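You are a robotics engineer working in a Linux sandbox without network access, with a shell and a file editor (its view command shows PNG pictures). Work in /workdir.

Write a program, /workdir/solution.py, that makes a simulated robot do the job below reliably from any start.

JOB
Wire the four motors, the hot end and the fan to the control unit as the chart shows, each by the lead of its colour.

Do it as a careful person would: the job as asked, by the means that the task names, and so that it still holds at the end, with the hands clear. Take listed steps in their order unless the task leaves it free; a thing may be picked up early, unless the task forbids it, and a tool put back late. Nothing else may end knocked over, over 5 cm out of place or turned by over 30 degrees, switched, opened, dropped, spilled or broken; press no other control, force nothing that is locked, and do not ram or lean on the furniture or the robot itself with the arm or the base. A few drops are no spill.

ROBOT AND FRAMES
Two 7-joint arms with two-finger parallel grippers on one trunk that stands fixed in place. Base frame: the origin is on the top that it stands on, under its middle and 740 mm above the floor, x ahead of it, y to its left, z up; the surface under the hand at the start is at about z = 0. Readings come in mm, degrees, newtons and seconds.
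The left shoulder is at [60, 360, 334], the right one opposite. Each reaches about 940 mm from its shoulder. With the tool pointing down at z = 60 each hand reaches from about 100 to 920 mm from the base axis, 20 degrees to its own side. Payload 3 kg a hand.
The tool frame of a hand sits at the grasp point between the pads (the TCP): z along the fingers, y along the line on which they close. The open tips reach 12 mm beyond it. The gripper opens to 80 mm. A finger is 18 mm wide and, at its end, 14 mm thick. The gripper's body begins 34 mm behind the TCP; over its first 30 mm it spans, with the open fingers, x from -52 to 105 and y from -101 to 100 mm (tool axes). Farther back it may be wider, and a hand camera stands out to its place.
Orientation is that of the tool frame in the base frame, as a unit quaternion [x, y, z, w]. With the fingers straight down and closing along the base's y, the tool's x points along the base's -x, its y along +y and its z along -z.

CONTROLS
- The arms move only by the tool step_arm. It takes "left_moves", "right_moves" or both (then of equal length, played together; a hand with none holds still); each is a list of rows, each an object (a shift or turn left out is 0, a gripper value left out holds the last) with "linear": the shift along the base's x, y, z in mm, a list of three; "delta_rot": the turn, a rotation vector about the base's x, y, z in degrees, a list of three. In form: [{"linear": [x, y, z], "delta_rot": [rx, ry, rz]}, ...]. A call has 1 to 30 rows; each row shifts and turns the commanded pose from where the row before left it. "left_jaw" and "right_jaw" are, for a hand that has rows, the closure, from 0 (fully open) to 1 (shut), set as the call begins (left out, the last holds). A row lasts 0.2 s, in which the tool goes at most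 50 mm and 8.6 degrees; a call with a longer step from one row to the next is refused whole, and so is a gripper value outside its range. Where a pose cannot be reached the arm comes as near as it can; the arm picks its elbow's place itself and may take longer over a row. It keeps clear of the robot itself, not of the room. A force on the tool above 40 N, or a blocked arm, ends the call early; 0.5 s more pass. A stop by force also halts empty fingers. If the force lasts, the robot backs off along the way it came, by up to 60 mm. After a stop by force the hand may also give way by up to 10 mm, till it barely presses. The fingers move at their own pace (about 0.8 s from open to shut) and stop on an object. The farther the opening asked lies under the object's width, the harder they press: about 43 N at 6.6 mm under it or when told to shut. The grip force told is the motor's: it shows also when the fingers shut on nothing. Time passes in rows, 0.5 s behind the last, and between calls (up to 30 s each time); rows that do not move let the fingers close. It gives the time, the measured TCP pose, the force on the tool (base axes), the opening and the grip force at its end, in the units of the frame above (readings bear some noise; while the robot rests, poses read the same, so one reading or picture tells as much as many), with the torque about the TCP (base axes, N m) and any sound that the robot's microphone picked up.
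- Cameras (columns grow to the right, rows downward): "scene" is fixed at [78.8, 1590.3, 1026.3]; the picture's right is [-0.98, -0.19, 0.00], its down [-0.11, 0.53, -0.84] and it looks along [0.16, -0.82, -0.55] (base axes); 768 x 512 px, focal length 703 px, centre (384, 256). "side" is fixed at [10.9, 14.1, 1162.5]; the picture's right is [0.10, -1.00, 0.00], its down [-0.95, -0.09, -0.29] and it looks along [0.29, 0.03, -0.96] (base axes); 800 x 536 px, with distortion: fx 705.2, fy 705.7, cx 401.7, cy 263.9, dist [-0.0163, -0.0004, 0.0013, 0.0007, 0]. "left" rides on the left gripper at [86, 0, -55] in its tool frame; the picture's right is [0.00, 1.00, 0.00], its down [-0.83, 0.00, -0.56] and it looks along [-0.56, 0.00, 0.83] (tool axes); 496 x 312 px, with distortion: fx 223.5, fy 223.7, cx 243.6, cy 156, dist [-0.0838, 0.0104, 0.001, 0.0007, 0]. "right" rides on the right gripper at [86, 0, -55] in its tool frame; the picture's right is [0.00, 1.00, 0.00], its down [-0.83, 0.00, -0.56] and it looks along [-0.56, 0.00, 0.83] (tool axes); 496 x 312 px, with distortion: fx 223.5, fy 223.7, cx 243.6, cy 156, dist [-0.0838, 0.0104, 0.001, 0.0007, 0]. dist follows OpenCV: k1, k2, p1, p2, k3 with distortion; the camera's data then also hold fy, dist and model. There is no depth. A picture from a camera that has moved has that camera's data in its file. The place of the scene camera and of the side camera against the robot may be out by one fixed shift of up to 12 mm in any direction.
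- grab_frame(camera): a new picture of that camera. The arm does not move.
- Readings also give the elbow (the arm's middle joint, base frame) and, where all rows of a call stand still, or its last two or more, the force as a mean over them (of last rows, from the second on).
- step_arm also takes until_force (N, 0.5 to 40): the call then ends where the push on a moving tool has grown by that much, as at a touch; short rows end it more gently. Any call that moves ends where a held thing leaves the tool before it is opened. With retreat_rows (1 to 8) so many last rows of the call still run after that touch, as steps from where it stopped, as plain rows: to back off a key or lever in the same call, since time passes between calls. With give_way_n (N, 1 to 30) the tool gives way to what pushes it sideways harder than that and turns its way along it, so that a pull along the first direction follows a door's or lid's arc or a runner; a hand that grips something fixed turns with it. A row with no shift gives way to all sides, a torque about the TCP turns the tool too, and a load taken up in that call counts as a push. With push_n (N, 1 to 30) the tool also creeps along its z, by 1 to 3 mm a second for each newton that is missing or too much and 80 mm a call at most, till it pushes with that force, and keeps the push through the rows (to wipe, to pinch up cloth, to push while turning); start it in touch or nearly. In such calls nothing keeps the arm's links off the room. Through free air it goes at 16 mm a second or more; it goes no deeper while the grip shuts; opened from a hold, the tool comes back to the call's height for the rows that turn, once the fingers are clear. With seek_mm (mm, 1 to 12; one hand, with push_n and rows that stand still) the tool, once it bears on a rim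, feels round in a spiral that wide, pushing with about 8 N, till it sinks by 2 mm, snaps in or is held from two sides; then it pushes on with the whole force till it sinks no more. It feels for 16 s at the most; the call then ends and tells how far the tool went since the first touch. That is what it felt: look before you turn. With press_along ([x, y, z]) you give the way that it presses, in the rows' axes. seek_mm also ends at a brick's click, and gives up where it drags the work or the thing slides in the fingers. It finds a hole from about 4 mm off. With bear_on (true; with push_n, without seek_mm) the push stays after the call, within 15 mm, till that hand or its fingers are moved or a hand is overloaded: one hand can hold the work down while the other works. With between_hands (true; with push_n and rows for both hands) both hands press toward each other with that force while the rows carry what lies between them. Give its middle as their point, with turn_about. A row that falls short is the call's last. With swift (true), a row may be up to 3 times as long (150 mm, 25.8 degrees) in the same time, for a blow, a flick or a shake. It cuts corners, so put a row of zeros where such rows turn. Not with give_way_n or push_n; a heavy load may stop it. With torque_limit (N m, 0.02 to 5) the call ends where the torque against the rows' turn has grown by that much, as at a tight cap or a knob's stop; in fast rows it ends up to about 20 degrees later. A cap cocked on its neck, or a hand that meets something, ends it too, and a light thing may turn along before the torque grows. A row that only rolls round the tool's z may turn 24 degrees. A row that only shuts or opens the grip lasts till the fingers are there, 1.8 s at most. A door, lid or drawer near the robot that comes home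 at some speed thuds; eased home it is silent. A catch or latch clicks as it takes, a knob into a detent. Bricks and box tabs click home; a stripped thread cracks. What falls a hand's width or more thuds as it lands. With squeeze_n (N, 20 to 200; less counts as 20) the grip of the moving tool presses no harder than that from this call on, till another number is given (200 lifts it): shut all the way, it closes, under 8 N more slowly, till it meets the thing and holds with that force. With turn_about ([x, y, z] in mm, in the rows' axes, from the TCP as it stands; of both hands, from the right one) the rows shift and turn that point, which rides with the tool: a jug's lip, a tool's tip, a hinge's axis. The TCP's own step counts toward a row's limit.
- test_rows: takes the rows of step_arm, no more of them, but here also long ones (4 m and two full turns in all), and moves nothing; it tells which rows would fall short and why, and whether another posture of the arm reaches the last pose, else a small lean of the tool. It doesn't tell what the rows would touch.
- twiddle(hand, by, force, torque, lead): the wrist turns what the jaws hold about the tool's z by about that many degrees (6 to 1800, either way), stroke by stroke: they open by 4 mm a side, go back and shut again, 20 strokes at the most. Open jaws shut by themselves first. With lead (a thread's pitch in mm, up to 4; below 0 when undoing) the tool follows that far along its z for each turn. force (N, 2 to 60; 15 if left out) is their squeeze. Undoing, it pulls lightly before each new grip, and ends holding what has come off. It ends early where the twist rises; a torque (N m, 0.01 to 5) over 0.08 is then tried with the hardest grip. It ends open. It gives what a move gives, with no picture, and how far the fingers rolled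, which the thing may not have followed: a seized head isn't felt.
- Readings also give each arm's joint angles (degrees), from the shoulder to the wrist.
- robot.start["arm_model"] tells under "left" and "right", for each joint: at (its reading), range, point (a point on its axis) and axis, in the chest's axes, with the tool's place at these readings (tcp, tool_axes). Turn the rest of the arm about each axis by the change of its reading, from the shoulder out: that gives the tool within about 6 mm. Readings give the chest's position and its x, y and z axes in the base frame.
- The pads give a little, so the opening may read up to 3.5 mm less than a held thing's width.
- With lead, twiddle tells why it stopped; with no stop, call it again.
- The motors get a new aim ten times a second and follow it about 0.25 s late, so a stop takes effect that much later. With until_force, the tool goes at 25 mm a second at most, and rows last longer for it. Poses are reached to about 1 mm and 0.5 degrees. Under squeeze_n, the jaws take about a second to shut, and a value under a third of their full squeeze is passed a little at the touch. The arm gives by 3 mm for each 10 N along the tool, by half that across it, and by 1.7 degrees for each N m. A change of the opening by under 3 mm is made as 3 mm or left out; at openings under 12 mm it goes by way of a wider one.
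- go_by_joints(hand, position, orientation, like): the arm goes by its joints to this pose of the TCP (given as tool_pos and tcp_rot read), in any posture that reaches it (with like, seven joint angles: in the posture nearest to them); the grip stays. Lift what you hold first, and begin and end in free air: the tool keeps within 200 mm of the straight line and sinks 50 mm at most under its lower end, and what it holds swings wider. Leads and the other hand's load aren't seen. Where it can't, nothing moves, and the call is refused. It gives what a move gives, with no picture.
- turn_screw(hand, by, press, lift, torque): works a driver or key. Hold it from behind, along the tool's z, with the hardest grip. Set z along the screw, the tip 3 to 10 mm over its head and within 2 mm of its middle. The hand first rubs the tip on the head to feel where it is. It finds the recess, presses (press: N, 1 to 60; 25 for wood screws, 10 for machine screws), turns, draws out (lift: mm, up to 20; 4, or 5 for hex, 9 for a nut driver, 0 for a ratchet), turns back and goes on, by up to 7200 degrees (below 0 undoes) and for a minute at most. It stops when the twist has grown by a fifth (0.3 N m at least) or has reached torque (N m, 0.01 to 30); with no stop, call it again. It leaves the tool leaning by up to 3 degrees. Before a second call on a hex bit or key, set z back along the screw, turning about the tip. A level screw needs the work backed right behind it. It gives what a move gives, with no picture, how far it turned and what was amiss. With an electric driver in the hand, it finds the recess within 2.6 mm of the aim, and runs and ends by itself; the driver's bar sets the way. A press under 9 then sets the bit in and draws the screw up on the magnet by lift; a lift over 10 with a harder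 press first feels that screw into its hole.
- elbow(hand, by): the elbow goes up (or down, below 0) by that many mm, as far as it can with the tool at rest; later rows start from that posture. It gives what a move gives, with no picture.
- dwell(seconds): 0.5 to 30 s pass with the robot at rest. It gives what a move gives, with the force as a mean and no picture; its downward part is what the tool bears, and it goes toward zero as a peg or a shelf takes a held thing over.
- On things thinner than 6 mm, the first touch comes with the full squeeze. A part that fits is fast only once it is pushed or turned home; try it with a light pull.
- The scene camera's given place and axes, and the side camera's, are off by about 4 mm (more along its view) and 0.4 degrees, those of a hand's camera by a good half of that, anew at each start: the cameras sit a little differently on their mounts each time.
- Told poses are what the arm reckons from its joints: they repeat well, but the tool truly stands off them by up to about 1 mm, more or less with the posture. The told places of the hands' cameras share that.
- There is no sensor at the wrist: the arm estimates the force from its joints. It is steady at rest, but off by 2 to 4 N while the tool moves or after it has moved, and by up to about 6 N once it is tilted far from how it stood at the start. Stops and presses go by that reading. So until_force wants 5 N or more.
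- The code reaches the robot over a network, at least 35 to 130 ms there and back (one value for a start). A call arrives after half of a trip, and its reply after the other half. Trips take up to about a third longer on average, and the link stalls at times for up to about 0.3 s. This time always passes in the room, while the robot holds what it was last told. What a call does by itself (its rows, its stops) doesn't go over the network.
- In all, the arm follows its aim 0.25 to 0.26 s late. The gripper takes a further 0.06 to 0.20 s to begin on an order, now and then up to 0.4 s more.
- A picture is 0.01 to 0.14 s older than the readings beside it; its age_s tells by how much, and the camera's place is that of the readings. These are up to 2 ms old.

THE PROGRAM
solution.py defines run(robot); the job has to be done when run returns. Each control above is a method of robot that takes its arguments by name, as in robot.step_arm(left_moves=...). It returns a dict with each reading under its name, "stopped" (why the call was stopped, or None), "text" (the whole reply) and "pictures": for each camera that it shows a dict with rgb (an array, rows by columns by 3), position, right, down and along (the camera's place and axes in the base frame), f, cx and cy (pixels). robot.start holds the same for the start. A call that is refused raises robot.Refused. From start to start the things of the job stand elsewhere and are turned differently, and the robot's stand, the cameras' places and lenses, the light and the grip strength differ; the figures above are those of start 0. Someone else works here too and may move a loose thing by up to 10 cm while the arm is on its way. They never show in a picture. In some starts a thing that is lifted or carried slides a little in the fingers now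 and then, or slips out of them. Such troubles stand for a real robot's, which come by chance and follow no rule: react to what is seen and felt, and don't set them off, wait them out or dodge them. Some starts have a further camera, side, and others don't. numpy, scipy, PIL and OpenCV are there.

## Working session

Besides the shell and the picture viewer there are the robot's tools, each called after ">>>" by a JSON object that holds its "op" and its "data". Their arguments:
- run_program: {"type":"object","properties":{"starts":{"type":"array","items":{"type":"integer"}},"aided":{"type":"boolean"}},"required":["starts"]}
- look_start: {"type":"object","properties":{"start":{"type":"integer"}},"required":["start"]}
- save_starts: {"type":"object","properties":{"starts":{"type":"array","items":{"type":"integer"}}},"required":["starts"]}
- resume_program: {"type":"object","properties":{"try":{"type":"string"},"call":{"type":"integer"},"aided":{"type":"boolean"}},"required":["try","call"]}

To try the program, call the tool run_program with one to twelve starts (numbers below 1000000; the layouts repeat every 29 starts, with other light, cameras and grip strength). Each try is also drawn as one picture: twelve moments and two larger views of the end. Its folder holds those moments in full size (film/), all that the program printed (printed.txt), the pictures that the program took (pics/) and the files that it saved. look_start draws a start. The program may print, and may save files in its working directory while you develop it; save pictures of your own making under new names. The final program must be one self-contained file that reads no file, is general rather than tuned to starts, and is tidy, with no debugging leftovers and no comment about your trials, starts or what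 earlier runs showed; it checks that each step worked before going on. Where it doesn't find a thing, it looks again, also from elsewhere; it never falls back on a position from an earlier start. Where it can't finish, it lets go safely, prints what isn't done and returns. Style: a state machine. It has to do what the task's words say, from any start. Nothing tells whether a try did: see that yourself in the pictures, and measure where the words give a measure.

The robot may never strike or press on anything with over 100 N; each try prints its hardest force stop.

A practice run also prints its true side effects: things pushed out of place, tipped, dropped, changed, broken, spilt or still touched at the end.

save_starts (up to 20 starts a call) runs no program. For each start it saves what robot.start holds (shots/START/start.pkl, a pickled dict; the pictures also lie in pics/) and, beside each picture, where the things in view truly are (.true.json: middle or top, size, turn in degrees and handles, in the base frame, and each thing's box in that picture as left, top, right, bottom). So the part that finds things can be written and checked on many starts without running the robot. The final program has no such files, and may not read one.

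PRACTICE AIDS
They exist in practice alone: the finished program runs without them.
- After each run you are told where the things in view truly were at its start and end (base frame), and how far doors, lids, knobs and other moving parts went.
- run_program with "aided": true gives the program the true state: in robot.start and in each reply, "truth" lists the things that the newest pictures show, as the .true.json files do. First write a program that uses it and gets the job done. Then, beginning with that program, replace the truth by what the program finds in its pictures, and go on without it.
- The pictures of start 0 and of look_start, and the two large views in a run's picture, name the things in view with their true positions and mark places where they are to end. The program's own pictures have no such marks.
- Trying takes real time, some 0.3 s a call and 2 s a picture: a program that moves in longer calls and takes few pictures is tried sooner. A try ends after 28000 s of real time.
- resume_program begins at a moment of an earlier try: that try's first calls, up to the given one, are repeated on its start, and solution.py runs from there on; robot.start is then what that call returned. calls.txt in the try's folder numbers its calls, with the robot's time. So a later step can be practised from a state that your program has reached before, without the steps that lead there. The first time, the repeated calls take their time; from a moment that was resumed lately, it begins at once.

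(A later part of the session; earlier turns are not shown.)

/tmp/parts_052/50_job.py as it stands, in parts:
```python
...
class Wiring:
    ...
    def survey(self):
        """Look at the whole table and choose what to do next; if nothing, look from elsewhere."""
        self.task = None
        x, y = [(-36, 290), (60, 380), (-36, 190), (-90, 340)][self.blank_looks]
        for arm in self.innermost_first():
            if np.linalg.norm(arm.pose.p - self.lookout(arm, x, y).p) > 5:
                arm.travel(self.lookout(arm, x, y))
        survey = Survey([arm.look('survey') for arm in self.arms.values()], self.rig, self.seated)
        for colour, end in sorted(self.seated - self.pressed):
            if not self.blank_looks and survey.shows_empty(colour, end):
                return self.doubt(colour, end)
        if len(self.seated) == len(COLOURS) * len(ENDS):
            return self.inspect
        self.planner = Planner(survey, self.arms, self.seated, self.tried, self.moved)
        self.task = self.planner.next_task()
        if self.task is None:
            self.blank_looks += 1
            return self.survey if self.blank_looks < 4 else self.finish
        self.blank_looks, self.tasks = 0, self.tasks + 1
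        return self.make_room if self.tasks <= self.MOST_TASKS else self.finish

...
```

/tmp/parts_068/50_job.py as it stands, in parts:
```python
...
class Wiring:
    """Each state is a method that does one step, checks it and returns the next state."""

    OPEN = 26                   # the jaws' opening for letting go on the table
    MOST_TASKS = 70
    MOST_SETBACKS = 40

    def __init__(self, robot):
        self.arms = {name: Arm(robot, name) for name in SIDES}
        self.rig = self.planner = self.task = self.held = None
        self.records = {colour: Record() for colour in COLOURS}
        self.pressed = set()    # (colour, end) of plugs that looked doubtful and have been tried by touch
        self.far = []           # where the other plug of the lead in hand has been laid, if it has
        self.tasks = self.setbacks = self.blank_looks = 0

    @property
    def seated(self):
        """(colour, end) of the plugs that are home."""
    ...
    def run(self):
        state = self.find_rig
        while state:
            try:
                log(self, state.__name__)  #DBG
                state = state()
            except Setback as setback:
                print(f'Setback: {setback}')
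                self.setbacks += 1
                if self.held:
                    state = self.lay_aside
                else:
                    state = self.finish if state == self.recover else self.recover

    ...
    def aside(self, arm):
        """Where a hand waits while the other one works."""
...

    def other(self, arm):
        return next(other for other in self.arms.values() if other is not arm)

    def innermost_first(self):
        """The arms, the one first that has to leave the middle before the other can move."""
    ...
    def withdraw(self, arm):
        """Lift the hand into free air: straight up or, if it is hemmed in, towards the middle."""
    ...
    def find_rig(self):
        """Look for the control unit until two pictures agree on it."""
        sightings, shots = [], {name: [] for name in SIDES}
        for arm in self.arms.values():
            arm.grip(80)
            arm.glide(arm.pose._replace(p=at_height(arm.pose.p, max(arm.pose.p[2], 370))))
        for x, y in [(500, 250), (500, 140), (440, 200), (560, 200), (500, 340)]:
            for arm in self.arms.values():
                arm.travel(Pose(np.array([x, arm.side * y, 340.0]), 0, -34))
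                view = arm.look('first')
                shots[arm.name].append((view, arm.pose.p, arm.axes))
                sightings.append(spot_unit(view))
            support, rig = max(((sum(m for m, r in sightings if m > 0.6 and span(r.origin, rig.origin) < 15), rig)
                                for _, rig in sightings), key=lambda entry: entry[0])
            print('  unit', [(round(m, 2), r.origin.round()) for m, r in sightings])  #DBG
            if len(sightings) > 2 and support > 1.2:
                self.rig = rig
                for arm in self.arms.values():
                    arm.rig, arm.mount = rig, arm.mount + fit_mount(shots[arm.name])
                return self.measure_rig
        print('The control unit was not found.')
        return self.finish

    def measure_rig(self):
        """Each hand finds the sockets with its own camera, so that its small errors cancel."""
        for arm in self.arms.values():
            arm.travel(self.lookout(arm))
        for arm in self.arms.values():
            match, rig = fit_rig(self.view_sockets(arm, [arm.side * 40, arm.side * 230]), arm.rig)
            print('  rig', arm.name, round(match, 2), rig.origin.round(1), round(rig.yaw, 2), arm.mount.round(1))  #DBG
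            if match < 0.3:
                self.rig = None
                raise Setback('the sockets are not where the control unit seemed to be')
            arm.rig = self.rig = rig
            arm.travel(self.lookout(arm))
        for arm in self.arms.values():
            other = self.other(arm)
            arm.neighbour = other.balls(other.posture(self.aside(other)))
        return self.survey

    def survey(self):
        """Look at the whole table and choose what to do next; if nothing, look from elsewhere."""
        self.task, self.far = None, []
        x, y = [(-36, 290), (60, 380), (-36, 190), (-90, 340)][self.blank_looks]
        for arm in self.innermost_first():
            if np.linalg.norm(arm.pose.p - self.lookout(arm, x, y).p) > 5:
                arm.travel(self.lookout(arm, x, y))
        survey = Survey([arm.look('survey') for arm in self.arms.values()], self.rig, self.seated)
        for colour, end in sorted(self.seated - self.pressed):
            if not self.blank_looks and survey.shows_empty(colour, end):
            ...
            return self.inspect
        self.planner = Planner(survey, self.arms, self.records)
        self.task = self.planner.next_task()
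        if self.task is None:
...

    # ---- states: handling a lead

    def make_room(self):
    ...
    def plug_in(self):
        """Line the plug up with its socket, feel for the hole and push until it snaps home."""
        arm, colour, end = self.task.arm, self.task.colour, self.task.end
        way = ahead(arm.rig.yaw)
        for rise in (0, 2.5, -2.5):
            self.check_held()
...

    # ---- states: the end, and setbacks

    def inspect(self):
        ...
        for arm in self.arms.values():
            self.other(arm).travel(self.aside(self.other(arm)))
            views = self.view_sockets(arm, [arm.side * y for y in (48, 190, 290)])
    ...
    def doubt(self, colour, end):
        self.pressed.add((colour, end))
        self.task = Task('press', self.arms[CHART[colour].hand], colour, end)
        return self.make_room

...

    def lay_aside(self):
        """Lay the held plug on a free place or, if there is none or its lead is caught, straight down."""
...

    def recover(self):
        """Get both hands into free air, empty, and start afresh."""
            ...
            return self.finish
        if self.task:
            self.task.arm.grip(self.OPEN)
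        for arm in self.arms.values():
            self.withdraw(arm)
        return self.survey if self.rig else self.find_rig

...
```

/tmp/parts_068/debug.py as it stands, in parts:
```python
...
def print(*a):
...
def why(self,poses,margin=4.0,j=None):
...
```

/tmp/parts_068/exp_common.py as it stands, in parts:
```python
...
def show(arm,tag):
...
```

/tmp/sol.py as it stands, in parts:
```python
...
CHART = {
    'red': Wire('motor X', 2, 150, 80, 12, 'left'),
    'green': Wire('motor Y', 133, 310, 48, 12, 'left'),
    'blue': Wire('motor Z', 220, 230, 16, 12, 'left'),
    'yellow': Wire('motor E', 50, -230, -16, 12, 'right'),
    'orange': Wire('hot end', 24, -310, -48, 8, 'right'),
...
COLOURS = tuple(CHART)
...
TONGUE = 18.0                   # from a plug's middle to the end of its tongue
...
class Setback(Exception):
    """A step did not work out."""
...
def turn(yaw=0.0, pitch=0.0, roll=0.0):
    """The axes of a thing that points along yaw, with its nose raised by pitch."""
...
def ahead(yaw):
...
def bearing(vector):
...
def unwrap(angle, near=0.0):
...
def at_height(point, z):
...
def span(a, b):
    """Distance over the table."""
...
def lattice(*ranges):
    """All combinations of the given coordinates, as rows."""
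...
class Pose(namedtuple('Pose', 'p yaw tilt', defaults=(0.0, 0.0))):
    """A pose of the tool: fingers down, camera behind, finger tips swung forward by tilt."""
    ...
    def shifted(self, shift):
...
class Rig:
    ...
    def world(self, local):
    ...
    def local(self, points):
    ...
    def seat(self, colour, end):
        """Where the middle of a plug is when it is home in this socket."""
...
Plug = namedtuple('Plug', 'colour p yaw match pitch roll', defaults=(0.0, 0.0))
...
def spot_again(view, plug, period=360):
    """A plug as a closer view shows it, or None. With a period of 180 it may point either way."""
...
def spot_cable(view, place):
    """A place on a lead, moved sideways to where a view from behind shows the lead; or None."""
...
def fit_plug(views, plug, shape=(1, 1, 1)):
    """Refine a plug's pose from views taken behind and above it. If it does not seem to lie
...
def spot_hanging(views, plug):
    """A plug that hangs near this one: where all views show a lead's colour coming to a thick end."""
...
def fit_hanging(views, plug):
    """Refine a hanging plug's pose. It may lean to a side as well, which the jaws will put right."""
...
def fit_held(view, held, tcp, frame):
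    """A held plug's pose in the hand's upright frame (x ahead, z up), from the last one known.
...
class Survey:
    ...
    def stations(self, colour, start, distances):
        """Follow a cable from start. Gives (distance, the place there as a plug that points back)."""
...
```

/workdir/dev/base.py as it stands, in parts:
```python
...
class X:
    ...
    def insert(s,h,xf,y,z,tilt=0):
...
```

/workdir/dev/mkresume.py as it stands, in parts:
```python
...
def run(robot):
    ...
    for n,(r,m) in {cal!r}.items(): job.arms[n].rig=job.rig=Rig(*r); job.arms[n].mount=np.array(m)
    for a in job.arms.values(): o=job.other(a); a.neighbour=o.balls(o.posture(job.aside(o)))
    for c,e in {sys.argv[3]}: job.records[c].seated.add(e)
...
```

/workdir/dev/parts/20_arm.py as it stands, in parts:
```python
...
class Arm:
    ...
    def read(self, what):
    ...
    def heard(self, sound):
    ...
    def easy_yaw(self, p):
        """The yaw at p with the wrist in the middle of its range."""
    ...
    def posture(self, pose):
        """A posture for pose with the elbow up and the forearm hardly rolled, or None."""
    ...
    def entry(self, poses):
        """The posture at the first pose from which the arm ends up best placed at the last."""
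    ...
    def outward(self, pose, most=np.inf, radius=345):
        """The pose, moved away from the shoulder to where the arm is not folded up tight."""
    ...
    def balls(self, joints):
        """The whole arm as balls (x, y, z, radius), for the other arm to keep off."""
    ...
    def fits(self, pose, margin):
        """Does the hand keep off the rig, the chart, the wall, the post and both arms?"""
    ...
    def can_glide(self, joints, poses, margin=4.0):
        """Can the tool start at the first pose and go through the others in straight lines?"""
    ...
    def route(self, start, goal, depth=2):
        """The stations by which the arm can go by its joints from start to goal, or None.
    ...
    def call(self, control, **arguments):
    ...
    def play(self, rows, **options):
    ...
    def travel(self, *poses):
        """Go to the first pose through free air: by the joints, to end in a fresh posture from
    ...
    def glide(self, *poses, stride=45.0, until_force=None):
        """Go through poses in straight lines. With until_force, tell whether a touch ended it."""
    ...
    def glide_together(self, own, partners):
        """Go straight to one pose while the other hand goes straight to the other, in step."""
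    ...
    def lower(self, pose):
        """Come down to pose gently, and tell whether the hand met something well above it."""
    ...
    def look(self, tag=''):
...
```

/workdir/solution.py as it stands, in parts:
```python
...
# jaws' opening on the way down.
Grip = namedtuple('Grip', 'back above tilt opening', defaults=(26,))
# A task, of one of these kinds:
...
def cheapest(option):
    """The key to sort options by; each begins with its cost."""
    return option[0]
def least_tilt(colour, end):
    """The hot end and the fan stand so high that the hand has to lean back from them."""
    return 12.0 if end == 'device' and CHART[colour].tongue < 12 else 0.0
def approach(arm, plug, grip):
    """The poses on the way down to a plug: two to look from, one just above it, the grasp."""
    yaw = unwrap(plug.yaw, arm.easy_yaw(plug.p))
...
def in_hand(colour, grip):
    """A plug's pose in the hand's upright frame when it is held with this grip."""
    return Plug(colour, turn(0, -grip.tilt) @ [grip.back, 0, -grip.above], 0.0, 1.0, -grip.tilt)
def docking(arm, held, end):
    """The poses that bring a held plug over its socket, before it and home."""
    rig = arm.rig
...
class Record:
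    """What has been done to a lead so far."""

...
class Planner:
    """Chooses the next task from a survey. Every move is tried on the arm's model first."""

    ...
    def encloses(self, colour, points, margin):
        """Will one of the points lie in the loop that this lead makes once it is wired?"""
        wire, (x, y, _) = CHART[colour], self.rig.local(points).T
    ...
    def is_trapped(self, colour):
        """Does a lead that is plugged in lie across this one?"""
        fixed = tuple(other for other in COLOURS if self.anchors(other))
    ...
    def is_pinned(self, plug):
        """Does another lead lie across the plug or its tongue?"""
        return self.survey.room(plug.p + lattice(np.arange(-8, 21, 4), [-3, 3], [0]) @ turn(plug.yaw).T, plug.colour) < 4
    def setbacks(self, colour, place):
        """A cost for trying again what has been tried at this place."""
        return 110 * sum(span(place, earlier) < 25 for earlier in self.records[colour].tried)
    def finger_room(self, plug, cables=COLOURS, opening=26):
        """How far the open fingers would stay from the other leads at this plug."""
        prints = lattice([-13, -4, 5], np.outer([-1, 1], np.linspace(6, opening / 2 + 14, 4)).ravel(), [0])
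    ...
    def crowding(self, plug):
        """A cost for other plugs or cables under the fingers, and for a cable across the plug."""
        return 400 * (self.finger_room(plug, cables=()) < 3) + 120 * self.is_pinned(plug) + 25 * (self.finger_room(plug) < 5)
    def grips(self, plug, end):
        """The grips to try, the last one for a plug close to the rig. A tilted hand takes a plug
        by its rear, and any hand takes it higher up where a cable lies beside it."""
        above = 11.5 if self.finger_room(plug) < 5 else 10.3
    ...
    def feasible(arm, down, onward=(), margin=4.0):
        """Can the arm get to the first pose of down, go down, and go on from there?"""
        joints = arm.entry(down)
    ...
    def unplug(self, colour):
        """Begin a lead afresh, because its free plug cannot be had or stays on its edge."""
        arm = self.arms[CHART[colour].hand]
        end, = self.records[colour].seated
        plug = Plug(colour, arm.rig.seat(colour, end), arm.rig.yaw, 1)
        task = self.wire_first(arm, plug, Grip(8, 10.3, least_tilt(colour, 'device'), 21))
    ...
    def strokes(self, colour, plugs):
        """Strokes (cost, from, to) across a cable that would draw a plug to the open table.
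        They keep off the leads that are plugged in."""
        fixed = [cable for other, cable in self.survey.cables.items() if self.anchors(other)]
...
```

```bash
cd /workdir; cat > dev/parts/40_plan.py <<'E'


# --------------------------------------------------------------------------- planning

# A grip: how far behind and above the plug's middle the tool is, how far it is tilted, and the
# jaws' opening on the way down.
Grip = namedtuple('Grip', 'back above tilt opening', defaults=(26,))
# A task, of one of these kinds:
#   'pick'    grip the plug and lift its lead along path, to wire it
#   'pinch'   the same by any place on the lead, given as a plug that points the way the hand does
#   'unplug'  the same by a plug that has to be drawn out of a socket first
#   'sweep'   push the cable along path
#   'press'   press the plug home
Task = namedtuple('Task', 'kind arm colour path plug grip', defaults=(None,) * 3)

CATCH = Grip(8, 9.5, 12, 44)    # the grip for a plug that hangs
SWEEP_Z = 14.0                  # the tool's height with the finger tips just off the table
STAND_OFF = 24                  # how far before its seat a plug is lined up
MOST_TILT = 21                  # tilted farther, the hand's camera would come near the table
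SPREAD = 250                    # between the hands while each has one plug of a lead


def cheapest(option):
    """The key to sort options by; each begins with its cost."""
    return option[0]


def end_for(arm, colour):
    """The hand on the device's side plugs a lead in there, the other one at the control unit."""
    return 'device' if arm.name == CHART[colour].hand else 'unit'


def least_tilt(colour, end):
    """The hot end and the fan stand so high that the hand has to lean back from them."""
    return 12.0 if end == 'device' and CHART[colour].tongue < 12 else 0.0


def approach(arm, plug, grip):
    """The poses on the way down to a plug: two to look from, one just above it, the grasp."""
    yaw = unwrap(plug.yaw, arm.easy_yaw(plug.p))
    tilt = min(grip.tilt + np.clip(plug.pitch, -6, 12), MOST_TILT)
    grasp = Pose(plug.p - grip.back * ahead(yaw) + grip.above * UP, yaw, tilt)
    return [arm.outward(grasp.shifted(110 * UP), 45), arm.outward(grasp.shifted(38 * UP), 18),
            grasp.shifted(22 * UP), grasp]


def hanger(arm, behind=0, sense=1):
    """Where a hand holds a lead up for the other one. It has the lead this far behind a plug,
    and points the same way as that plug (sense 1) or the other way (-1)."""
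    return Pose(np.array([370, arm.side * 250, 660 - behind]), sense * arm.side * 90)


def dangling(catcher, colour):
    """Where the lower plug should hang then, with its top towards the hand that is to catch it."""
    return Plug(colour, np.array([370, -catcher.side * 172, 330]), catcher.side * 78, 1, -90)


def reaching(plug, distance=0.0):
    """The level hand's pose to catch a hanging plug, drawn back by this distance."""
    return Pose(plug.p + turn(plug.yaw, plug.pitch) @ [-CATCH.back, 0, CATCH.above + distance],
                plug.yaw, plug.pitch + CATCH.tilt)


def in_hand(colour, grip):
    """A plug's pose in the hand's upright frame when it is held with this grip."""
    return Plug(colour, turn(0, -grip.tilt) @ [grip.back, 0, -grip.above], 0.0, 1.0, -grip.tilt)


def docking(arm, held):
    """The poses that bring a held plug over its socket, before it and home."""
    rig, end = arm.rig, end_for(arm, held.colour)
    tilt = np.clip(-held.pitch, least_tilt(held.colour, end), MOST_TILT)
    tongue = held.p + turn(0, held.pitch) @ [TONGUE, 0, 0]
    home = Pose(rig.seat(held.colour, end) + TONGUE * ahead(rig.yaw) - turn(rig.yaw, tilt) @ tongue, rig.yaw, tilt)
    before = home.shifted(-STAND_OFF * ahead(rig.yaw))
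    return [before.shifted(55 * UP), before, home]


class Record:
    """What has been done to a lead so far."""

    def __init__(self):
        self.seated = set()     # the ends at which it is plugged in
        self.tried = []         # the places at which it has been taken or pushed
        self.sweeps = 0


class Planner:
    """Chooses the next task from a survey. Every move is tried on the arm's model first."""

    def __init__(self, survey, arms, records):
        self.survey, self.rig, self.arms, self.records = survey, survey.rig, arms, records

    def next_task(self):
        options = [option for colour in COLOURS for option in self.options(colour)]
        holds = {task.colour: task.plug for _, task in sorted(options, key=cheapest, reverse=True)}
        options = [(cost + sum(self.burial(task, *hold) for hold in holds.items()), task) for cost, task in options]
        print('  options', [(round(c), t.colour, t.arm.name[0], t.kind) for c, t in sorted(options, key=lambda o: o[0])])  #DBG
        for c, t in sorted(options, key=lambda o: o[0])[:1]: print('  plan', t.arm.name, t.colour, t.kind, round(c), t.plug and (t.plug.p[:2].round(), round(t.plug.yaw)), t.grip, t.path[-1].p[2].round(), round(t.path[-1].yaw))  #DBG
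        return min(options, key=cheapest)[1] if options else None

    def options(self, colour):
        """What can be done for a lead, as (cost, task). One that is left half wired is begun
        afresh. Then come those near the rig that have to be moved, before any wiring lies over
        them, and then the others: those on top and those near the rig first."""
        record, cable = self.records[colour], self.survey.cables[colour]
        if len(record.seated) == 1:
            yield from self.unplug(colour)
        if record.seated or not len(cable):
            return
        plugs = sorted(self.survey.plugs[colour], key=lambda plug: self.setbacks(colour, plug.p) / 1500 - plug.match)[:2]
        depth = -self.rig.local(cable)[:, 0].mean()
        base = 0.3 * depth + 60 * min(self.survey.breaks[colour], 2)
        trouble, task = next((option for option in sorted(self.takes(colour, plugs), key=cheapest)
                              if self.can_take(option[1])), (0, None))
        if task:
            yield base + trouble, task
        elif depth < 150:
            base -= 700
        if not task or trouble > 210:
            yield from ((base + 330 + 200 * record.sweeps, task) for task in self.sweep(colour, plugs))

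    # ---- what is in the way

    def encloses(self, colour, points, margin):
        """Will one of the points lie in the loop that this lead makes once it is wired?"""
        wire, (x, y, _) = CHART[colour], self.rig.local(points).T
        width = abs(wire.device - wire.unit)
        across = (y - (wire.device + wire.unit) / 2) / (width / 2 + 20 + margin)
        return bool((np.hypot(across, x / (186 - 0.27 * width + margin)) < 1).any())

    def burial(self, task, colour, hold):
        """A cost for wiring a lead that will lie over another one, or round the place to take
        that one by. A lead that is drawn out from under a wired one may catch on it."""
        if task.kind == 'sweep' or colour == task.colour:
            return 0
        return (160 * self.encloses(task.colour, self.survey.cables[colour], 0)
                + 100 * bool(hold and self.encloses(task.colour, hold.p, 25)))

    def wired(self):
        return tuple(colour for colour in COLOURS if self.records[colour].seated)

    def is_trapped(self, colour):
        """Does a lead that is plugged in lie across this one?"""
        return self.survey.room(self.survey.cables[colour], colour, cables=self.wired()) < 10

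    def is_pinned(self, plug):
        """Does another lead lie across the plug or its tongue?"""
        return self.survey.room(plug.p + lattice(np.arange(-8, 21, 4), [-3, 3], [0]) @ turn(plug.yaw).T, plug.colour) < 4

    def setbacks(self, colour, place):
        """A cost for trying again what has been tried at this place."""
        return 110 * sum(span(place, earlier) < 25 for earlier in self.records[colour].tried)

    def finger_room(self, plug, cables=COLOURS, opening=26):
        """How far the open fingers would stay from the other leads at this plug."""
        prints = lattice([-13, -4, 5], np.outer([-1, 1], np.linspace(6, opening / 2 + 14, 4)).ravel(), [0])
        return self.survey.room(plug.p + prints @ turn(plug.yaw).T, plug.colour, cables)

    def crowding(self, plug):
        """A cost for other plugs or cables under the fingers, and for a cable across the plug."""
        return 400 * (self.finger_room(plug, cables=()) < 3) + 120 * self.is_pinned(plug) + 25 * (self.finger_room(plug) < 5)

    # ---- taking a lead

    def lifting(self, kind, arm, hold, grip, behind=0, sense=1):
        """The task to peel a lead off the table, straight up from its middle, and let it hang."""
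        cable, last = self.survey.cables[hold.colour], hanger(arm, behind, sense)
        middle = cable.mean(0) if len(cable) else hold.p
        top = Pose(at_height([max(middle[0], 320), middle[1]], 450), 0.7 * approach(arm, hold, grip)[0].yaw + 0.3 * last.yaw)
        return Task(kind, arm, hold.colour, [arm.outward(top, radius=430), last], hold, grip)

    def grips(self, plug, end):
        """The grips to try, the last one for a plug close to the rig. A tilted hand takes a plug
        by its rear, and any hand takes it higher up where a cable lies beside it."""
        above = 11.5 if self.finger_room(plug) < 5 else 10.3
        return [Grip(9, above, 9) if least_tilt(plug.colour, end) else Grip(2, above, 0), Grip(8, above, 15)]

    def pinches(self, colour, plug):
        """Where a lead could be pinched: (how far behind this plug, the place as a plug that
        points that way, the grip). A cable is pinched only where no other one lies near it."""
        if self.crowding(plug) < 100:
            yield 0, plug, Grip(0, 10.5, 0)
        for behind, place in self.survey.stations(colour, plug.p, range(35, 130, 15)):
            if self.finger_room(place, opening=16) > 3:
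                yield behind, place, Grip(0, 10.5, 0, 16)

    def takes(self, colour, plugs):
        """All ways (cost, task) to take a lead. The best is by a plug, with a grip to plug it in."""
        for plug in plugs:
            for arm in self.arms.values():
                cost = self.crowding(plug) + self.setbacks(colour, plug.p) + 0.05 * abs(span(plug.p, arm.shoulder) - 480)
                for rank, grip in enumerate(self.grips(plug, end_for(arm, colour))):
                    yield cost + 20 * rank, self.lifting('pick', arm, plug, grip)
            for behind, place, grip in self.pinches(colour, plug):
                cost = 130 + 0.4 * behind + self.setbacks(colour, place.p) - min(self.finger_room(place, opening=grip.opening), 15)
                for arm, sense in product(self.arms.values(), (1, -1)):
                    hold = place._replace(yaw=place.yaw + 90 - 90 * sense)
                    yield cost + 10 * (sense < 0), self.lifting('pinch', arm, hold, grip, behind, sense)

    @staticmethod
    def feasible(arm, down, onward, margin=4.0):
        """Can the arm get to the first pose of down, go down, and go on from there?"""
        joints = arm.entry(down)
        return arm.can_glide(joints, [*down, *onward], margin) and arm.route((arm.pose, arm.joints), (down[0], joints))

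    def can_take(self, task):
        down = approach(task.arm, task.plug, task.grip)
        return task.arm.fits(down[-1], 4) and self.feasible(task.arm, down, down[2::-2] + task.path)

    def unplug(self, colour):
        """The way (cost, task) to take a lead by the one plug that is in its socket."""
        end, = self.records[colour].seated
        arm = next(arm for arm in self.arms.values() if end_for(arm, colour) == end)
        plug = Plug(colour, arm.rig.seat(colour, end), arm.rig.yaw, 1)
        task = self.lifting('unplug', arm, plug, Grip(8, 10.3, least_tilt(colour, end), 21))
        if self.can_take(task):
            yield 4 * self.setbacks(colour, plug.p) - 1000, task

    # ---- pushing a lead to where it can be taken

    def slack(self, place):
        """How far a plug there would be inside the area where it is easy to take, up to 30."""
        return min(*(span(place, arm.shoulder) - 300 for arm in self.arms.values()),
                   -110 - self.rig.local(place)[0], place[0] - 190, 30)

    def strokes(self, colour, plugs):
        """Strokes (cost, from, to) across a cable that would draw a plug to the open table.
        They keep off the leads that are plugged in."""
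        fixed = cKDTree(np.vstack([np.full((1, 3), 1e4), *(self.survey.cables[other] for other in self.wired())])[:, :2])
        everything = cKDTree(np.vstack(list(self.survey.cables.values()))[:, :2])
        for point in self.survey.cables[colour][::7]:
            plug = min((plug.p for plug in plugs), key=lambda p: span(p, point), default=point)
            behind = span(point, plug)
            for sense, gap in lattice([-1, 1], [9, 12, 17, 24, 40]):
                way = sense * ahead(self.rig.yaw)
                start = at_height(point - gap * way, SWEEP_Z)
                prints = start + lattice([-9, -2, 5], [-14, -7, 0, 7, 14], [0]) @ turn(bearing(way)).T
                room = everything.query(prints[:, :2])[0].min()
                if room < 1.5 or self.survey.room(prints, None, cables=()) < 3:
                    continue
                cost = 0.3 * abs(behind - 80) + 40 * (behind < 35) - 6 * min(room, 9) + 0.2 * gap + self.setbacks(colour, start)
                for length in (35, 55, 80, 110, 140):
                    line = np.linspace(start, start + (gap + length - 10) * way, 15)
                    if fixed.query(line[:, :2])[0].min() < 28:
                        break
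                    drawn = plug + np.clip(1.05 - behind / 400, 0.3, 1) * length * way
                    dragged = 15 * (self.survey.room(line, colour) < 14) + 40 * (self.survey.room(line, colour, cables=()) < 30)
                    yield cost + dragged - 1.5 * self.slack(drawn) + 0.1 * length, start, line[-1]

    def sweep(self, colour, plugs):
        """The best task, if there is one, to push the cable with shut fingers."""
        strokes = [(cost + 30 * (arm.name != CHART[colour].hand), arm, start, end)
                   for cost, start, end in self.strokes(colour, plugs) for arm in self.arms.values()
                   if all(295 < span(p, arm.shoulder) < 790 for p in (start, end))]
        for _, arm, start, end in sorted(strokes, key=cheapest):
            for yaw, tilt, margin in [(0, 0, 4), (0, 13, 4), (0, MOST_TILT, 2), (-90 * arm.side, 0, 4)]:
                low = Pose(start + 0.14 * tilt * UP, self.rig.yaw + yaw, tilt)
                stop = Pose(end, low.yaw)
                down = [arm.outward(low.shifted(110 * UP), 45), low.shifted(28 * UP), low]
                if arm.fits(low, margin) and arm.fits(stop, 4) and self.feasible(arm, down, [stop, stop.shifted(25 * UP)], margin):
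                    return [Task('sweep', arm, colour, down + [stop])]
        return []
E
python3 - <<'E'
import re
s=open('/workdir/dev/parts/50_job.py').read()
a=s.index("    # ---- states: handling a lead"); b=s.index("    # ---- states: the end, and setbacks"); c=s.index("    def lay_aside(self)"); d=s.index("    def recover(self)")
handling='''    # ---- states: taking a lead off the table

    def make_room(self):
        self.arm = self.task.arm
        self.arm.partner.travel(self.aside(self.arm.partner))
        return {'pick': self.pick, 'pinch': self.pinch, 'unplug': self.unplug,
                'sweep': self.sweep, 'press': self.press}[self.task.kind]

    def sweep(self):
        """Set the shut fingers down beside the cable and draw them over the table."""
        arm, (high, above, low, stop) = self.arm, self.task.path
        self.record.tried.append(low.p)
        self.record.sweeps += 1
        print('  sweep', low.p, round(low.yaw), low.tilt, stop.p)  #DBG
        arm.grip(0)
        arm.travel(high, above, low)
        arm.glide(above)
        if arm.lower(low):
            raise Setback('the fingers came down on something')
        caught = arm.glide(stop, stride=10, until_force=9)
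        show(arm, 'swept')  #DBG
        arm.glide(arm.pose.shifted((25 if caught else 6) * ahead(bearing(low.p - stop.p))))
        self.withdraw(arm)
        return self.survey

    def go_over(self):
        """Bring the open hand over the place to take the lead by, and look at it."""
        arm, plug, grip = self.arm, self.task.plug, self.task.grip
        self.record.tried.append(plug.p)
        arm.grip(grip.opening)
        arm.travel(*approach(arm, plug, grip))
        return arm.look('high')

    def way_down(self, plug):
        """The approach to the plug, askew if the hand only fits so: the jaws will turn the plug."""
        for slant in (0, 4, -4, 8, -8, 12, -12):
            down = approach(self.arm, plug._replace(yaw=plug.yaw + slant), self.task.grip)
            if self.arm.can_glide(self.arm.joints, down, margin=2):
                return down
            print('   why', slant, why(self.arm, down, 2, self.arm.joints))  #DBG
        raise Setback(f'the hand does not fit at the {plug.colour} lead')

    def pinch(self):
        """Centre the jaws on the lead and shut them on it."""
        arm, colour, hold = self.arm, self.task.colour, self.task.plug
        view = self.go_over()
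        hold = spot_cable(view, hold) if self.task.grip.opening < self.OPEN else spot_again(view, hold, period=180)
        if hold is None:
            raise Setback(f'the {colour} lead is no longer where it lay')
        high, low, above, grasp = self.way_down(hold)
        arm.glide(high, low, above)
        arm.lower(grasp)
        width = arm.grip(0)
        show(arm, f'pinched {(hold.p - self.task.plug.p).round(1)}')  #DBG
        if not 2 < width < (4.5 if self.task.grip.opening < self.OPEN else 20):
            raise Setback(f'the jaws stopped at {width} mm, so they do not have the {colour} lead alone')
        self.held[arm], self.way_back = None, [high, above, grasp]
        self.lift(above, high)
        return self.hang

    def pick(self):
        """Find the plug again from close by, twice on the way down, and grip it."""
        arm, colour = self.arm, self.task.colour
        views = [self.go_over()]
        plug = spot_again(views[0], self.task.plug)
        if plug is None:
            raise Setback(f'the {colour} plug is no longer where it lay')
        plug = fit_plug(views, plug)
        high, low = self.way_down(plug)[:2]
        arm.glide(high, low)
        views.append(arm.look('low'))
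        plug = fit_plug(views, plug)
        print('  plug', plug.p.round(1), np.round([plug.yaw, plug.pitch, plug.roll]), round(plug.match, 2))  #DBG
        if plug.match < self.least_match():
            raise Setback(f'the {colour} plug does not show clearly')
        above, grasp = self.way_down(plug)[2:]
        arm.glide(above)
        if arm.lower(grasp):
            raise Setback(f'the fingers came down on something at the {colour} plug')
        width = arm.grip(0)
        show(arm, 'grasp')  #DBG
        if not 9 < width < (20 if self.planner.finger_room(plug) > 3 else FLAT[1]):
            raise Setback(f'the jaws stopped at {width} mm, so they do not have the {colour} plug alone')
        self.held[arm] = Plug(colour, (plug.p - arm.pose.p) @ arm.frame * [1, 0, 1], 0, 1, plug.pitch - arm.pose.tilt)
        self.way_back = [high, above, grasp]
        retreat = grasp.shifted(2 * UP - 18 * ahead(grasp.yaw))
        if self.planner.is_pinned(plug) and arm.can_glide(arm.joints, [grasp, retreat, retreat.shifted(12 * UP)], margin=2):
            arm.glide(retreat, retreat.shifted(12 * UP), stride=8)
            above = retreat.shifted(15 * UP)
        self.lift(above, high)
        return self.hang

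    def unplug(self):
        """Draw the plug out of its socket by its body."""
        arm, colour, grip = self.arm, self.task.colour, self.task.grip
        high, _, above, grasp = approach(arm, self.task.plug, grip)
        self.go_over()
        arm.glide(above)
        if arm.lower(grasp) or not FLAT[0] < arm.grip(0) < FLAT[1]:
            raise Setback(f'the {colour} plug could not be gripped in its socket')
        arm.glide(grasp.shifted(-STAND_OFF * ahead(grasp.yaw)), stride=1.5)
        show(arm, 'unplugged')  #DBG
        self.record.seated.clear()
        self.held[arm], self.way_back = in_hand(colour, grip), self.way_off_rig(arm)
        self.lift(high.shifted(-STAND_OFF * ahead(grasp.yaw)))
        return self.hang

    def lift(self, *poses):
        """Raise the lead; slowly, if it has to be drawn from under one that is wired."""
        if self.arm.glide(*poses, until_force=10 if self.planner.is_trapped(self.task.colour) else None):
            raise Setback(f'the {self.task.colour} lead is caught, or has slipped')

    def least_match(self):
        """How well a plug has to show to be trusted: less well, the more often it was tried."""
        return max(0.47 - 0.06 * len(self.record.tried), 0.2)

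    def holds_well(self, arm):
        """See and feel that the hand has a plug flat between its pads, and how it sits there."""
        held = self.held[arm]
        if held and FLAT[0] < arm.read('width') < FLAT[1]:
            held = fit_held(arm.look('held'), held, arm.pose.p, arm.frame)
            print('  held', arm.name, held.p.round(1), (held.p - self.held[arm].p).round(1), np.round([held.yaw, held.pitch], 1), round(held.match, 2), arm.read('width'))  #DBG
            home = docking(arm, held)[-1]
            if held.match > self.least_match() and abs(held.pitch + home.tilt) < 14 and arm.fits(home, 1):
                self.held[arm] = held
                return True
        self.held[arm] = None
        return False

    # ---- states: getting one plug into each hand

    def hang(self):
        """Lift the lead until it hangs free, and bring the other hand level with its lower plug."""
        arm, catcher, (top, last) = self.arm, self.arm.partner, self.task.path
        self.lift(top)
        self.way_back = [Pose(np.array([310, arm.side * y, z]), arm.side * 45) for y, z in [(-130, 450), (-130, 330), (150, 50), (150, 18)]]
        arm.glide(last)
        show(arm, f'hang {arm.joints.round()}')  #DBG
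        catcher.grip(CATCH.opening)
        catcher.travel(Pose(np.array([430, catcher.side * 60, 380]), 0))
        self.misses = 0
        return self.sight

    def sight(self):
        """Look for the hanging plug from two sides, if need be from higher up and lower down."""
        catcher = self.arm.partner
        usual = dangling(catcher, self.task.colour)
        for rise in (0, 90, -90):
            middle = usual._replace(p=usual.p + rise * UP)
            views = []
            for forward in (70, -10):
                catcher.glide(reaching(middle, 150).shifted([forward, 0, 0]))
                views.append(catcher.look('sight'))
            plug = fit_hanging(views, spot_hanging(views, middle))
            print('  sight', (plug.p - usual.p).round(1), np.round([plug.yaw - usual.yaw, plug.pitch + 90, plug.roll]), round(plug.match, 2), catcher.joints.round())  #DBG
            if plug.match > self.least_match():
                self.sighting = views, plug
                return self.catch
        return self.turn_lead(usual, 60)

    def way_in(self, plug):
        """The hanging plug as squarely as the free hand can meet it, or None."""
        catcher = self.arm.partner
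        usual = dangling(catcher, plug.colour)
        for share in (1, 0.6, 0.2):
            aim = plug._replace(yaw=usual.yaw + share * np.clip(plug.yaw - usual.yaw, -25, 25))
            if catcher.can_glide(catcher.joints, [catcher.pose, reaching(aim, 45), reaching(aim)]):
                return aim
            print('   why', share, why(catcher, [catcher.pose, reaching(aim, 45), reaching(aim)], 4, catcher.joints))  #DBG
        return None

    def catch(self):
        """Look again from close by and shut the free hand on the hanging plug."""
        catcher, (views, plug) = self.arm.partner, self.sighting
        aim = self.way_in(plug)
        if aim:
            catcher.glide(reaching(aim, 45))
            plug = fit_hanging([*views, catcher.look('near')], plug)
            print('  near', (plug.p - aim.p).round(1), np.round([plug.yaw - aim.yaw, plug.pitch + 90, plug.roll]), round(plug.match, 2))  #DBG
            aim = self.way_in(plug)
        if not aim:
            return self.turn_lead(plug, 30)
        catcher.glide(reaching(aim), stride=15)
        width = catcher.grip(0)
        show(catcher, 'caught')  #DBG
        self.held[catcher] = in_hand(plug.colour, CATCH)
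        if self.holds_well(catcher):
            return self.carry if self.holds_well(self.arm) else self.hand_over
        del self.held[catcher]
        catcher.grip(CATCH.opening)
        catcher.glide(reaching(aim, 120), stride=25)
        return self.turn_lead(plug, 90 if 9 < width < 12 else 40)

    def turn_lead(self, plug, by):
        """After a miss, turn the hanging lead about this plug and bring it to the usual place."""
        arm, pose = self.arm, self.arm.pose
        self.misses += 1
        if self.misses > self.MOST_MISSES:
            raise Setback(f'the hanging {plug.colour} plug could not be caught')
        yaw = arm.side * (90 - (90 - arm.side * pose.yaw + by) % 180)
        arm.glide(Pose(dangling(arm.partner, plug.colour).p + turn(yaw - pose.yaw) @ (pose.p - plug.p), yaw), stride=20)
        show(arm, f'turned {by}')  #DBG
        arm.call('dwell', seconds=4)
        return self.sight

    def hand_over(self):
        """The first hand's hold will not do for plugging in. It lowers its end beyond the other
        hand and lets go, to catch that end in turn."""
        arm, catcher = self.arm, self.arm.partner
        raised = catcher.pose.shifted(130 * UP)
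        length = 0.85 * np.linalg.norm(arm.pose.p - catcher.pose.p)
        arm.glide_together(arm.pose._replace(p=raised.p + length * turn(raised.yaw + 180, 35)[:, 0]), raised)
        return self.give_up

    def give_up(self):
        """The working hand lets go of a lead that the other one has too, and leaves it to that one."""
        arm, holder = self.arm, self.arm.partner
        del self.held[arm]
        arm.grip(self.OPEN if arm.pose.p[2] < 140 else 60)
        arm.glide(arm.pose.shifted(60 * UP))
        self.withdraw(arm)
        arm.travel(self.aside(arm))
        top = holder.outward(Pose(at_height(holder.pose.p, max(holder.pose.p[2], 450)), holder.pose.yaw))
        self.arm, self.task = holder, self.task._replace(path=[top, hanger(holder)])
        self.way_back = self.way_off_rig(holder)
        return self.hang

    # ---- states: plugging in

    def carry(self):
        """Bring both plugs to the rig side by side, the one for the device before its socket."""
        arm, catcher = self.arm, self.arm.partner
        arm.glide_together(Pose(np.array([390, arm.side * 195, 540]), arm.side * 60),
                           Pose(np.array([390, catcher.side * 60, 420]), catcher.side * 55, -25))
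        self.arm = arm = self.arms[CHART[self.task.colour].hand]
        over, before, _ = docking(arm, self.held[arm])
        beside = Pose(before.p + turn(before.yaw) @ [-15, -arm.side * SPREAD, 50], before.yaw)
        high = 110 * UP - 40 * ahead(before.yaw)
        arm.glide_together(over.shifted(high), beside.shifted(high))
        arm.glide_together(over, beside)
        print('  carried', arm.joints.round(), arm.partner.joints.round())  #DBG
        return self.plug_in

    def plug_in(self):
        """Line the plug up with its socket, feel for the hole and push until it snaps home."""
        arm, colour = self.arm, self.task.colour
        way = ahead(arm.rig.yaw)
        arm.glide(*docking(arm, self.held[arm])[:2], stride=30)
        self.way_back = self.way_off_rig(arm)
        for rise in (0, 2.5, -2.5):
            if not self.holds_well(arm):
                raise Setback(f'the {colour} plug has slipped in the fingers')
            _, before, home = (pose.shifted(rise * UP) for pose in docking(arm, self.held[arm]))
            arm.glide(before, home.shifted(-11 * way))
            arm.glide(home.shifted(5 * way), stride=1.0, until_force=28)
            show(arm, f'push {(arm.pose.p - home.p).round(1)}')  #DBG
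            if not arm.heard('snap'):
                arm.play(arm.STILL * 3, push_n=30, seek_mm=4, press_along=way.tolist())
                show(arm, f'seek {(arm.pose.p - home.p).round(1)} ' + str(arm.reading.get(f'the {arm.name} tool went since the first touch')))  #DBG
            if arm.heard('snap'):
                return self.let_go
            arm.glide(arm.pose.shifted(-STAND_OFF * way), stride=10)
        raise Setback(f'the {colour} plug did not go into the {end_for(arm, colour)}')

    def let_go(self):
        """Open the jaws no wider than the neighbouring plugs allow, and leave upwards."""
        arm = self.arm
        self.record.seated.add(end_for(arm, self.task.colour))
        self.pressed.clear()
        del self.held[arm]
        arm.grip(20)
        self.withdraw(arm)
        if not self.held:
            return self.survey
        self.arm, self.way_back = arm.partner, self.way_off_rig(arm.partner)
        arm.travel(self.aside(arm))
        return self.plug_in

'''
lay='''    def way_off_rig(self, arm):
        """The way to put a plug down straight from where it is, but not close to the rig."""
        x, y, z = self.rig.local(arm.pose.p)
        return [Pose(self.rig.world([min(x, -70), y, height]), arm.pose.yaw) for height in (max(z, 60), 60, 18)]

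    def lay_down(self):
        """After a setback with a lead in hand: a hand that still has it begins afresh, or lays it down."""
        holders = [arm for arm in self.held if arm.read('width') > 1.5]
        if len(self.held) == 2 and holders:
            self.arm = self.arm if len(holders) == 2 else holders[0].partner
            if self.setbacks < self.MOST_SETBACKS:
                return self.give_up
        self.held = {}
        if holders:
            arm = holders[0]
            arm.partner.grip(self.OPEN)
            self.withdraw(arm.partner)
            arm.partner.travel(self.aside(arm.partner))
            arm.glide(*self.way_back[:-1], stride=30)
            arm.lower(self.way_back[-1])
        return self.recover

'''
s=s[:a]+handling+s[b:c]+lay+s[d:]
def sub(o,n):
    global s
    assert s.count(o)==1,(s.count(o),o); s=s.replace(o,n)
sub('''        self.rig = self.planner = self.task = self.held = None
''','''        for arm, partner in permutations(self.arms.values()):
            arm.partner = partner
        self.rig = self.planner = self.task = None
        self.arm = None         # the hand that is at work
        self.held = {}          # for each hand that has the lead: its plug's pose, or None for a poor hold
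        self.way_back = []      # the poses by which a lead in hand would be laid down again
        self.sighting = None    # the views of a hanging plug, and the plug
''')
sub('''        self.far = []           # where the other plug of the lead in hand has been laid, if it has
        self.tasks = self.setbacks = self.blank_looks = 0
''','''        self.tasks = self.setbacks = self.misses = self.blank_looks = 0
''')
sub('''    MOST_SETBACKS = 40
''','''    MOST_SETBACKS = 40
    MOST_MISSES = 7             # in catching one plug
''')
sub("state = self.lay_aside","state = self.lay_down")
sub('''    def other(self, arm):
        return next(other for other in self.arms.values() if other is not arm)

''','')
sub('''        for arm in self.arms.values():
            other = self.other(arm)
            arm.neighbour = other.balls(other.posture(self.aside(other)))
        return self.survey
''','''        return self.survey
''')
sub("self.task, self.far = None, []","self.task = None")
sub('''        self.planner = Planner(survey, self.arms, self.records)
''','''        for arm in self.arms.values():
            arm.partner.neighbour = arm.balls(arm.posture(self.aside(arm)))
        self.planner = Planner(survey, self.arms, self.records)
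''')
sub("self.other(arm).travel(self.aside(self.other(arm)))","arm.partner.travel(self.aside(arm.partner))")
sub('''        self.task = Task('press', self.arms[CHART[colour].hand], colour, end)
''','''        arm = self.arms[CHART[colour].hand]
        self.task = Task('press', arm if end == 'device' else arm.partner, colour)
''')
sub('''        arm, colour, end = self.task.arm, self.task.colour, self.task.end
        way = ahead(arm.rig.yaw)
        home = Pose''','''        arm, colour = self.arm, self.task.colour
        end, way = end_for(arm, colour), ahead(arm.rig.yaw)
        home = Pose''')
sub('''        if self.task:
            self.task.arm.grip(self.OPEN)
        for arm in self.arms.values():
            self.withdraw(arm)
''','''        for arm in self.arms.values():
            arm.grip(self.OPEN)
            self.withdraw(arm)
''')
open('/workdir/dev/parts/50_job.py','w').write(s)
E
cat > /tmp/e.py <<'E'
import sys; sys.path.insert(0,'/workdir/dev')
from ed import sub
sub('''from collections import namedtuple
''','''from collections import namedtuple
from itertools import permutations, product
''')
sub('''UP = np.array([0.0, 0.0, 1.0])
''','''FLAT = (13.5, 16.4)             # the jaws' opening on a plug that lies flat between the pads
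UP = np.array([0.0, 0.0, 1.0])
''')
sub('''    @property
    def pose(self):''','''    @property
    def frame(self):
        """The hand's upright frame: x the way a held plug points, z from the fingers to the wrist."""
        return self.axes * [-1, 1, -1]

    @property
    def pose(self):''')
E
python3 /tmp/e.py
sed -i 's/    for a in job.arms.values(): o=job.other(a); a.neighbour=o.balls(o.posture(job.aside(o)))//' dev/mkexp.py dev/mkresume.py
grep -h " w " runs/068_start*/log.txt | grep "push\|grasp" | sed 's/.* w \([0-9.]*\).*/\1/' | sort -n | uniq -c | tr '\n' ' '
```

```text
      1 2.5      15 10.1      31 10.2       2 10.3       1 10.5       6 14.7      24 14.8      11 14.9      50 15.0     104 15.1      99 15.2       2 15.3       7 15.4       1 15.5       1 15.6       2 15.7       1 16.7       4 16.9       1 17.2       2 17.4       3 17.6       7 17.8       1 18.0 
```

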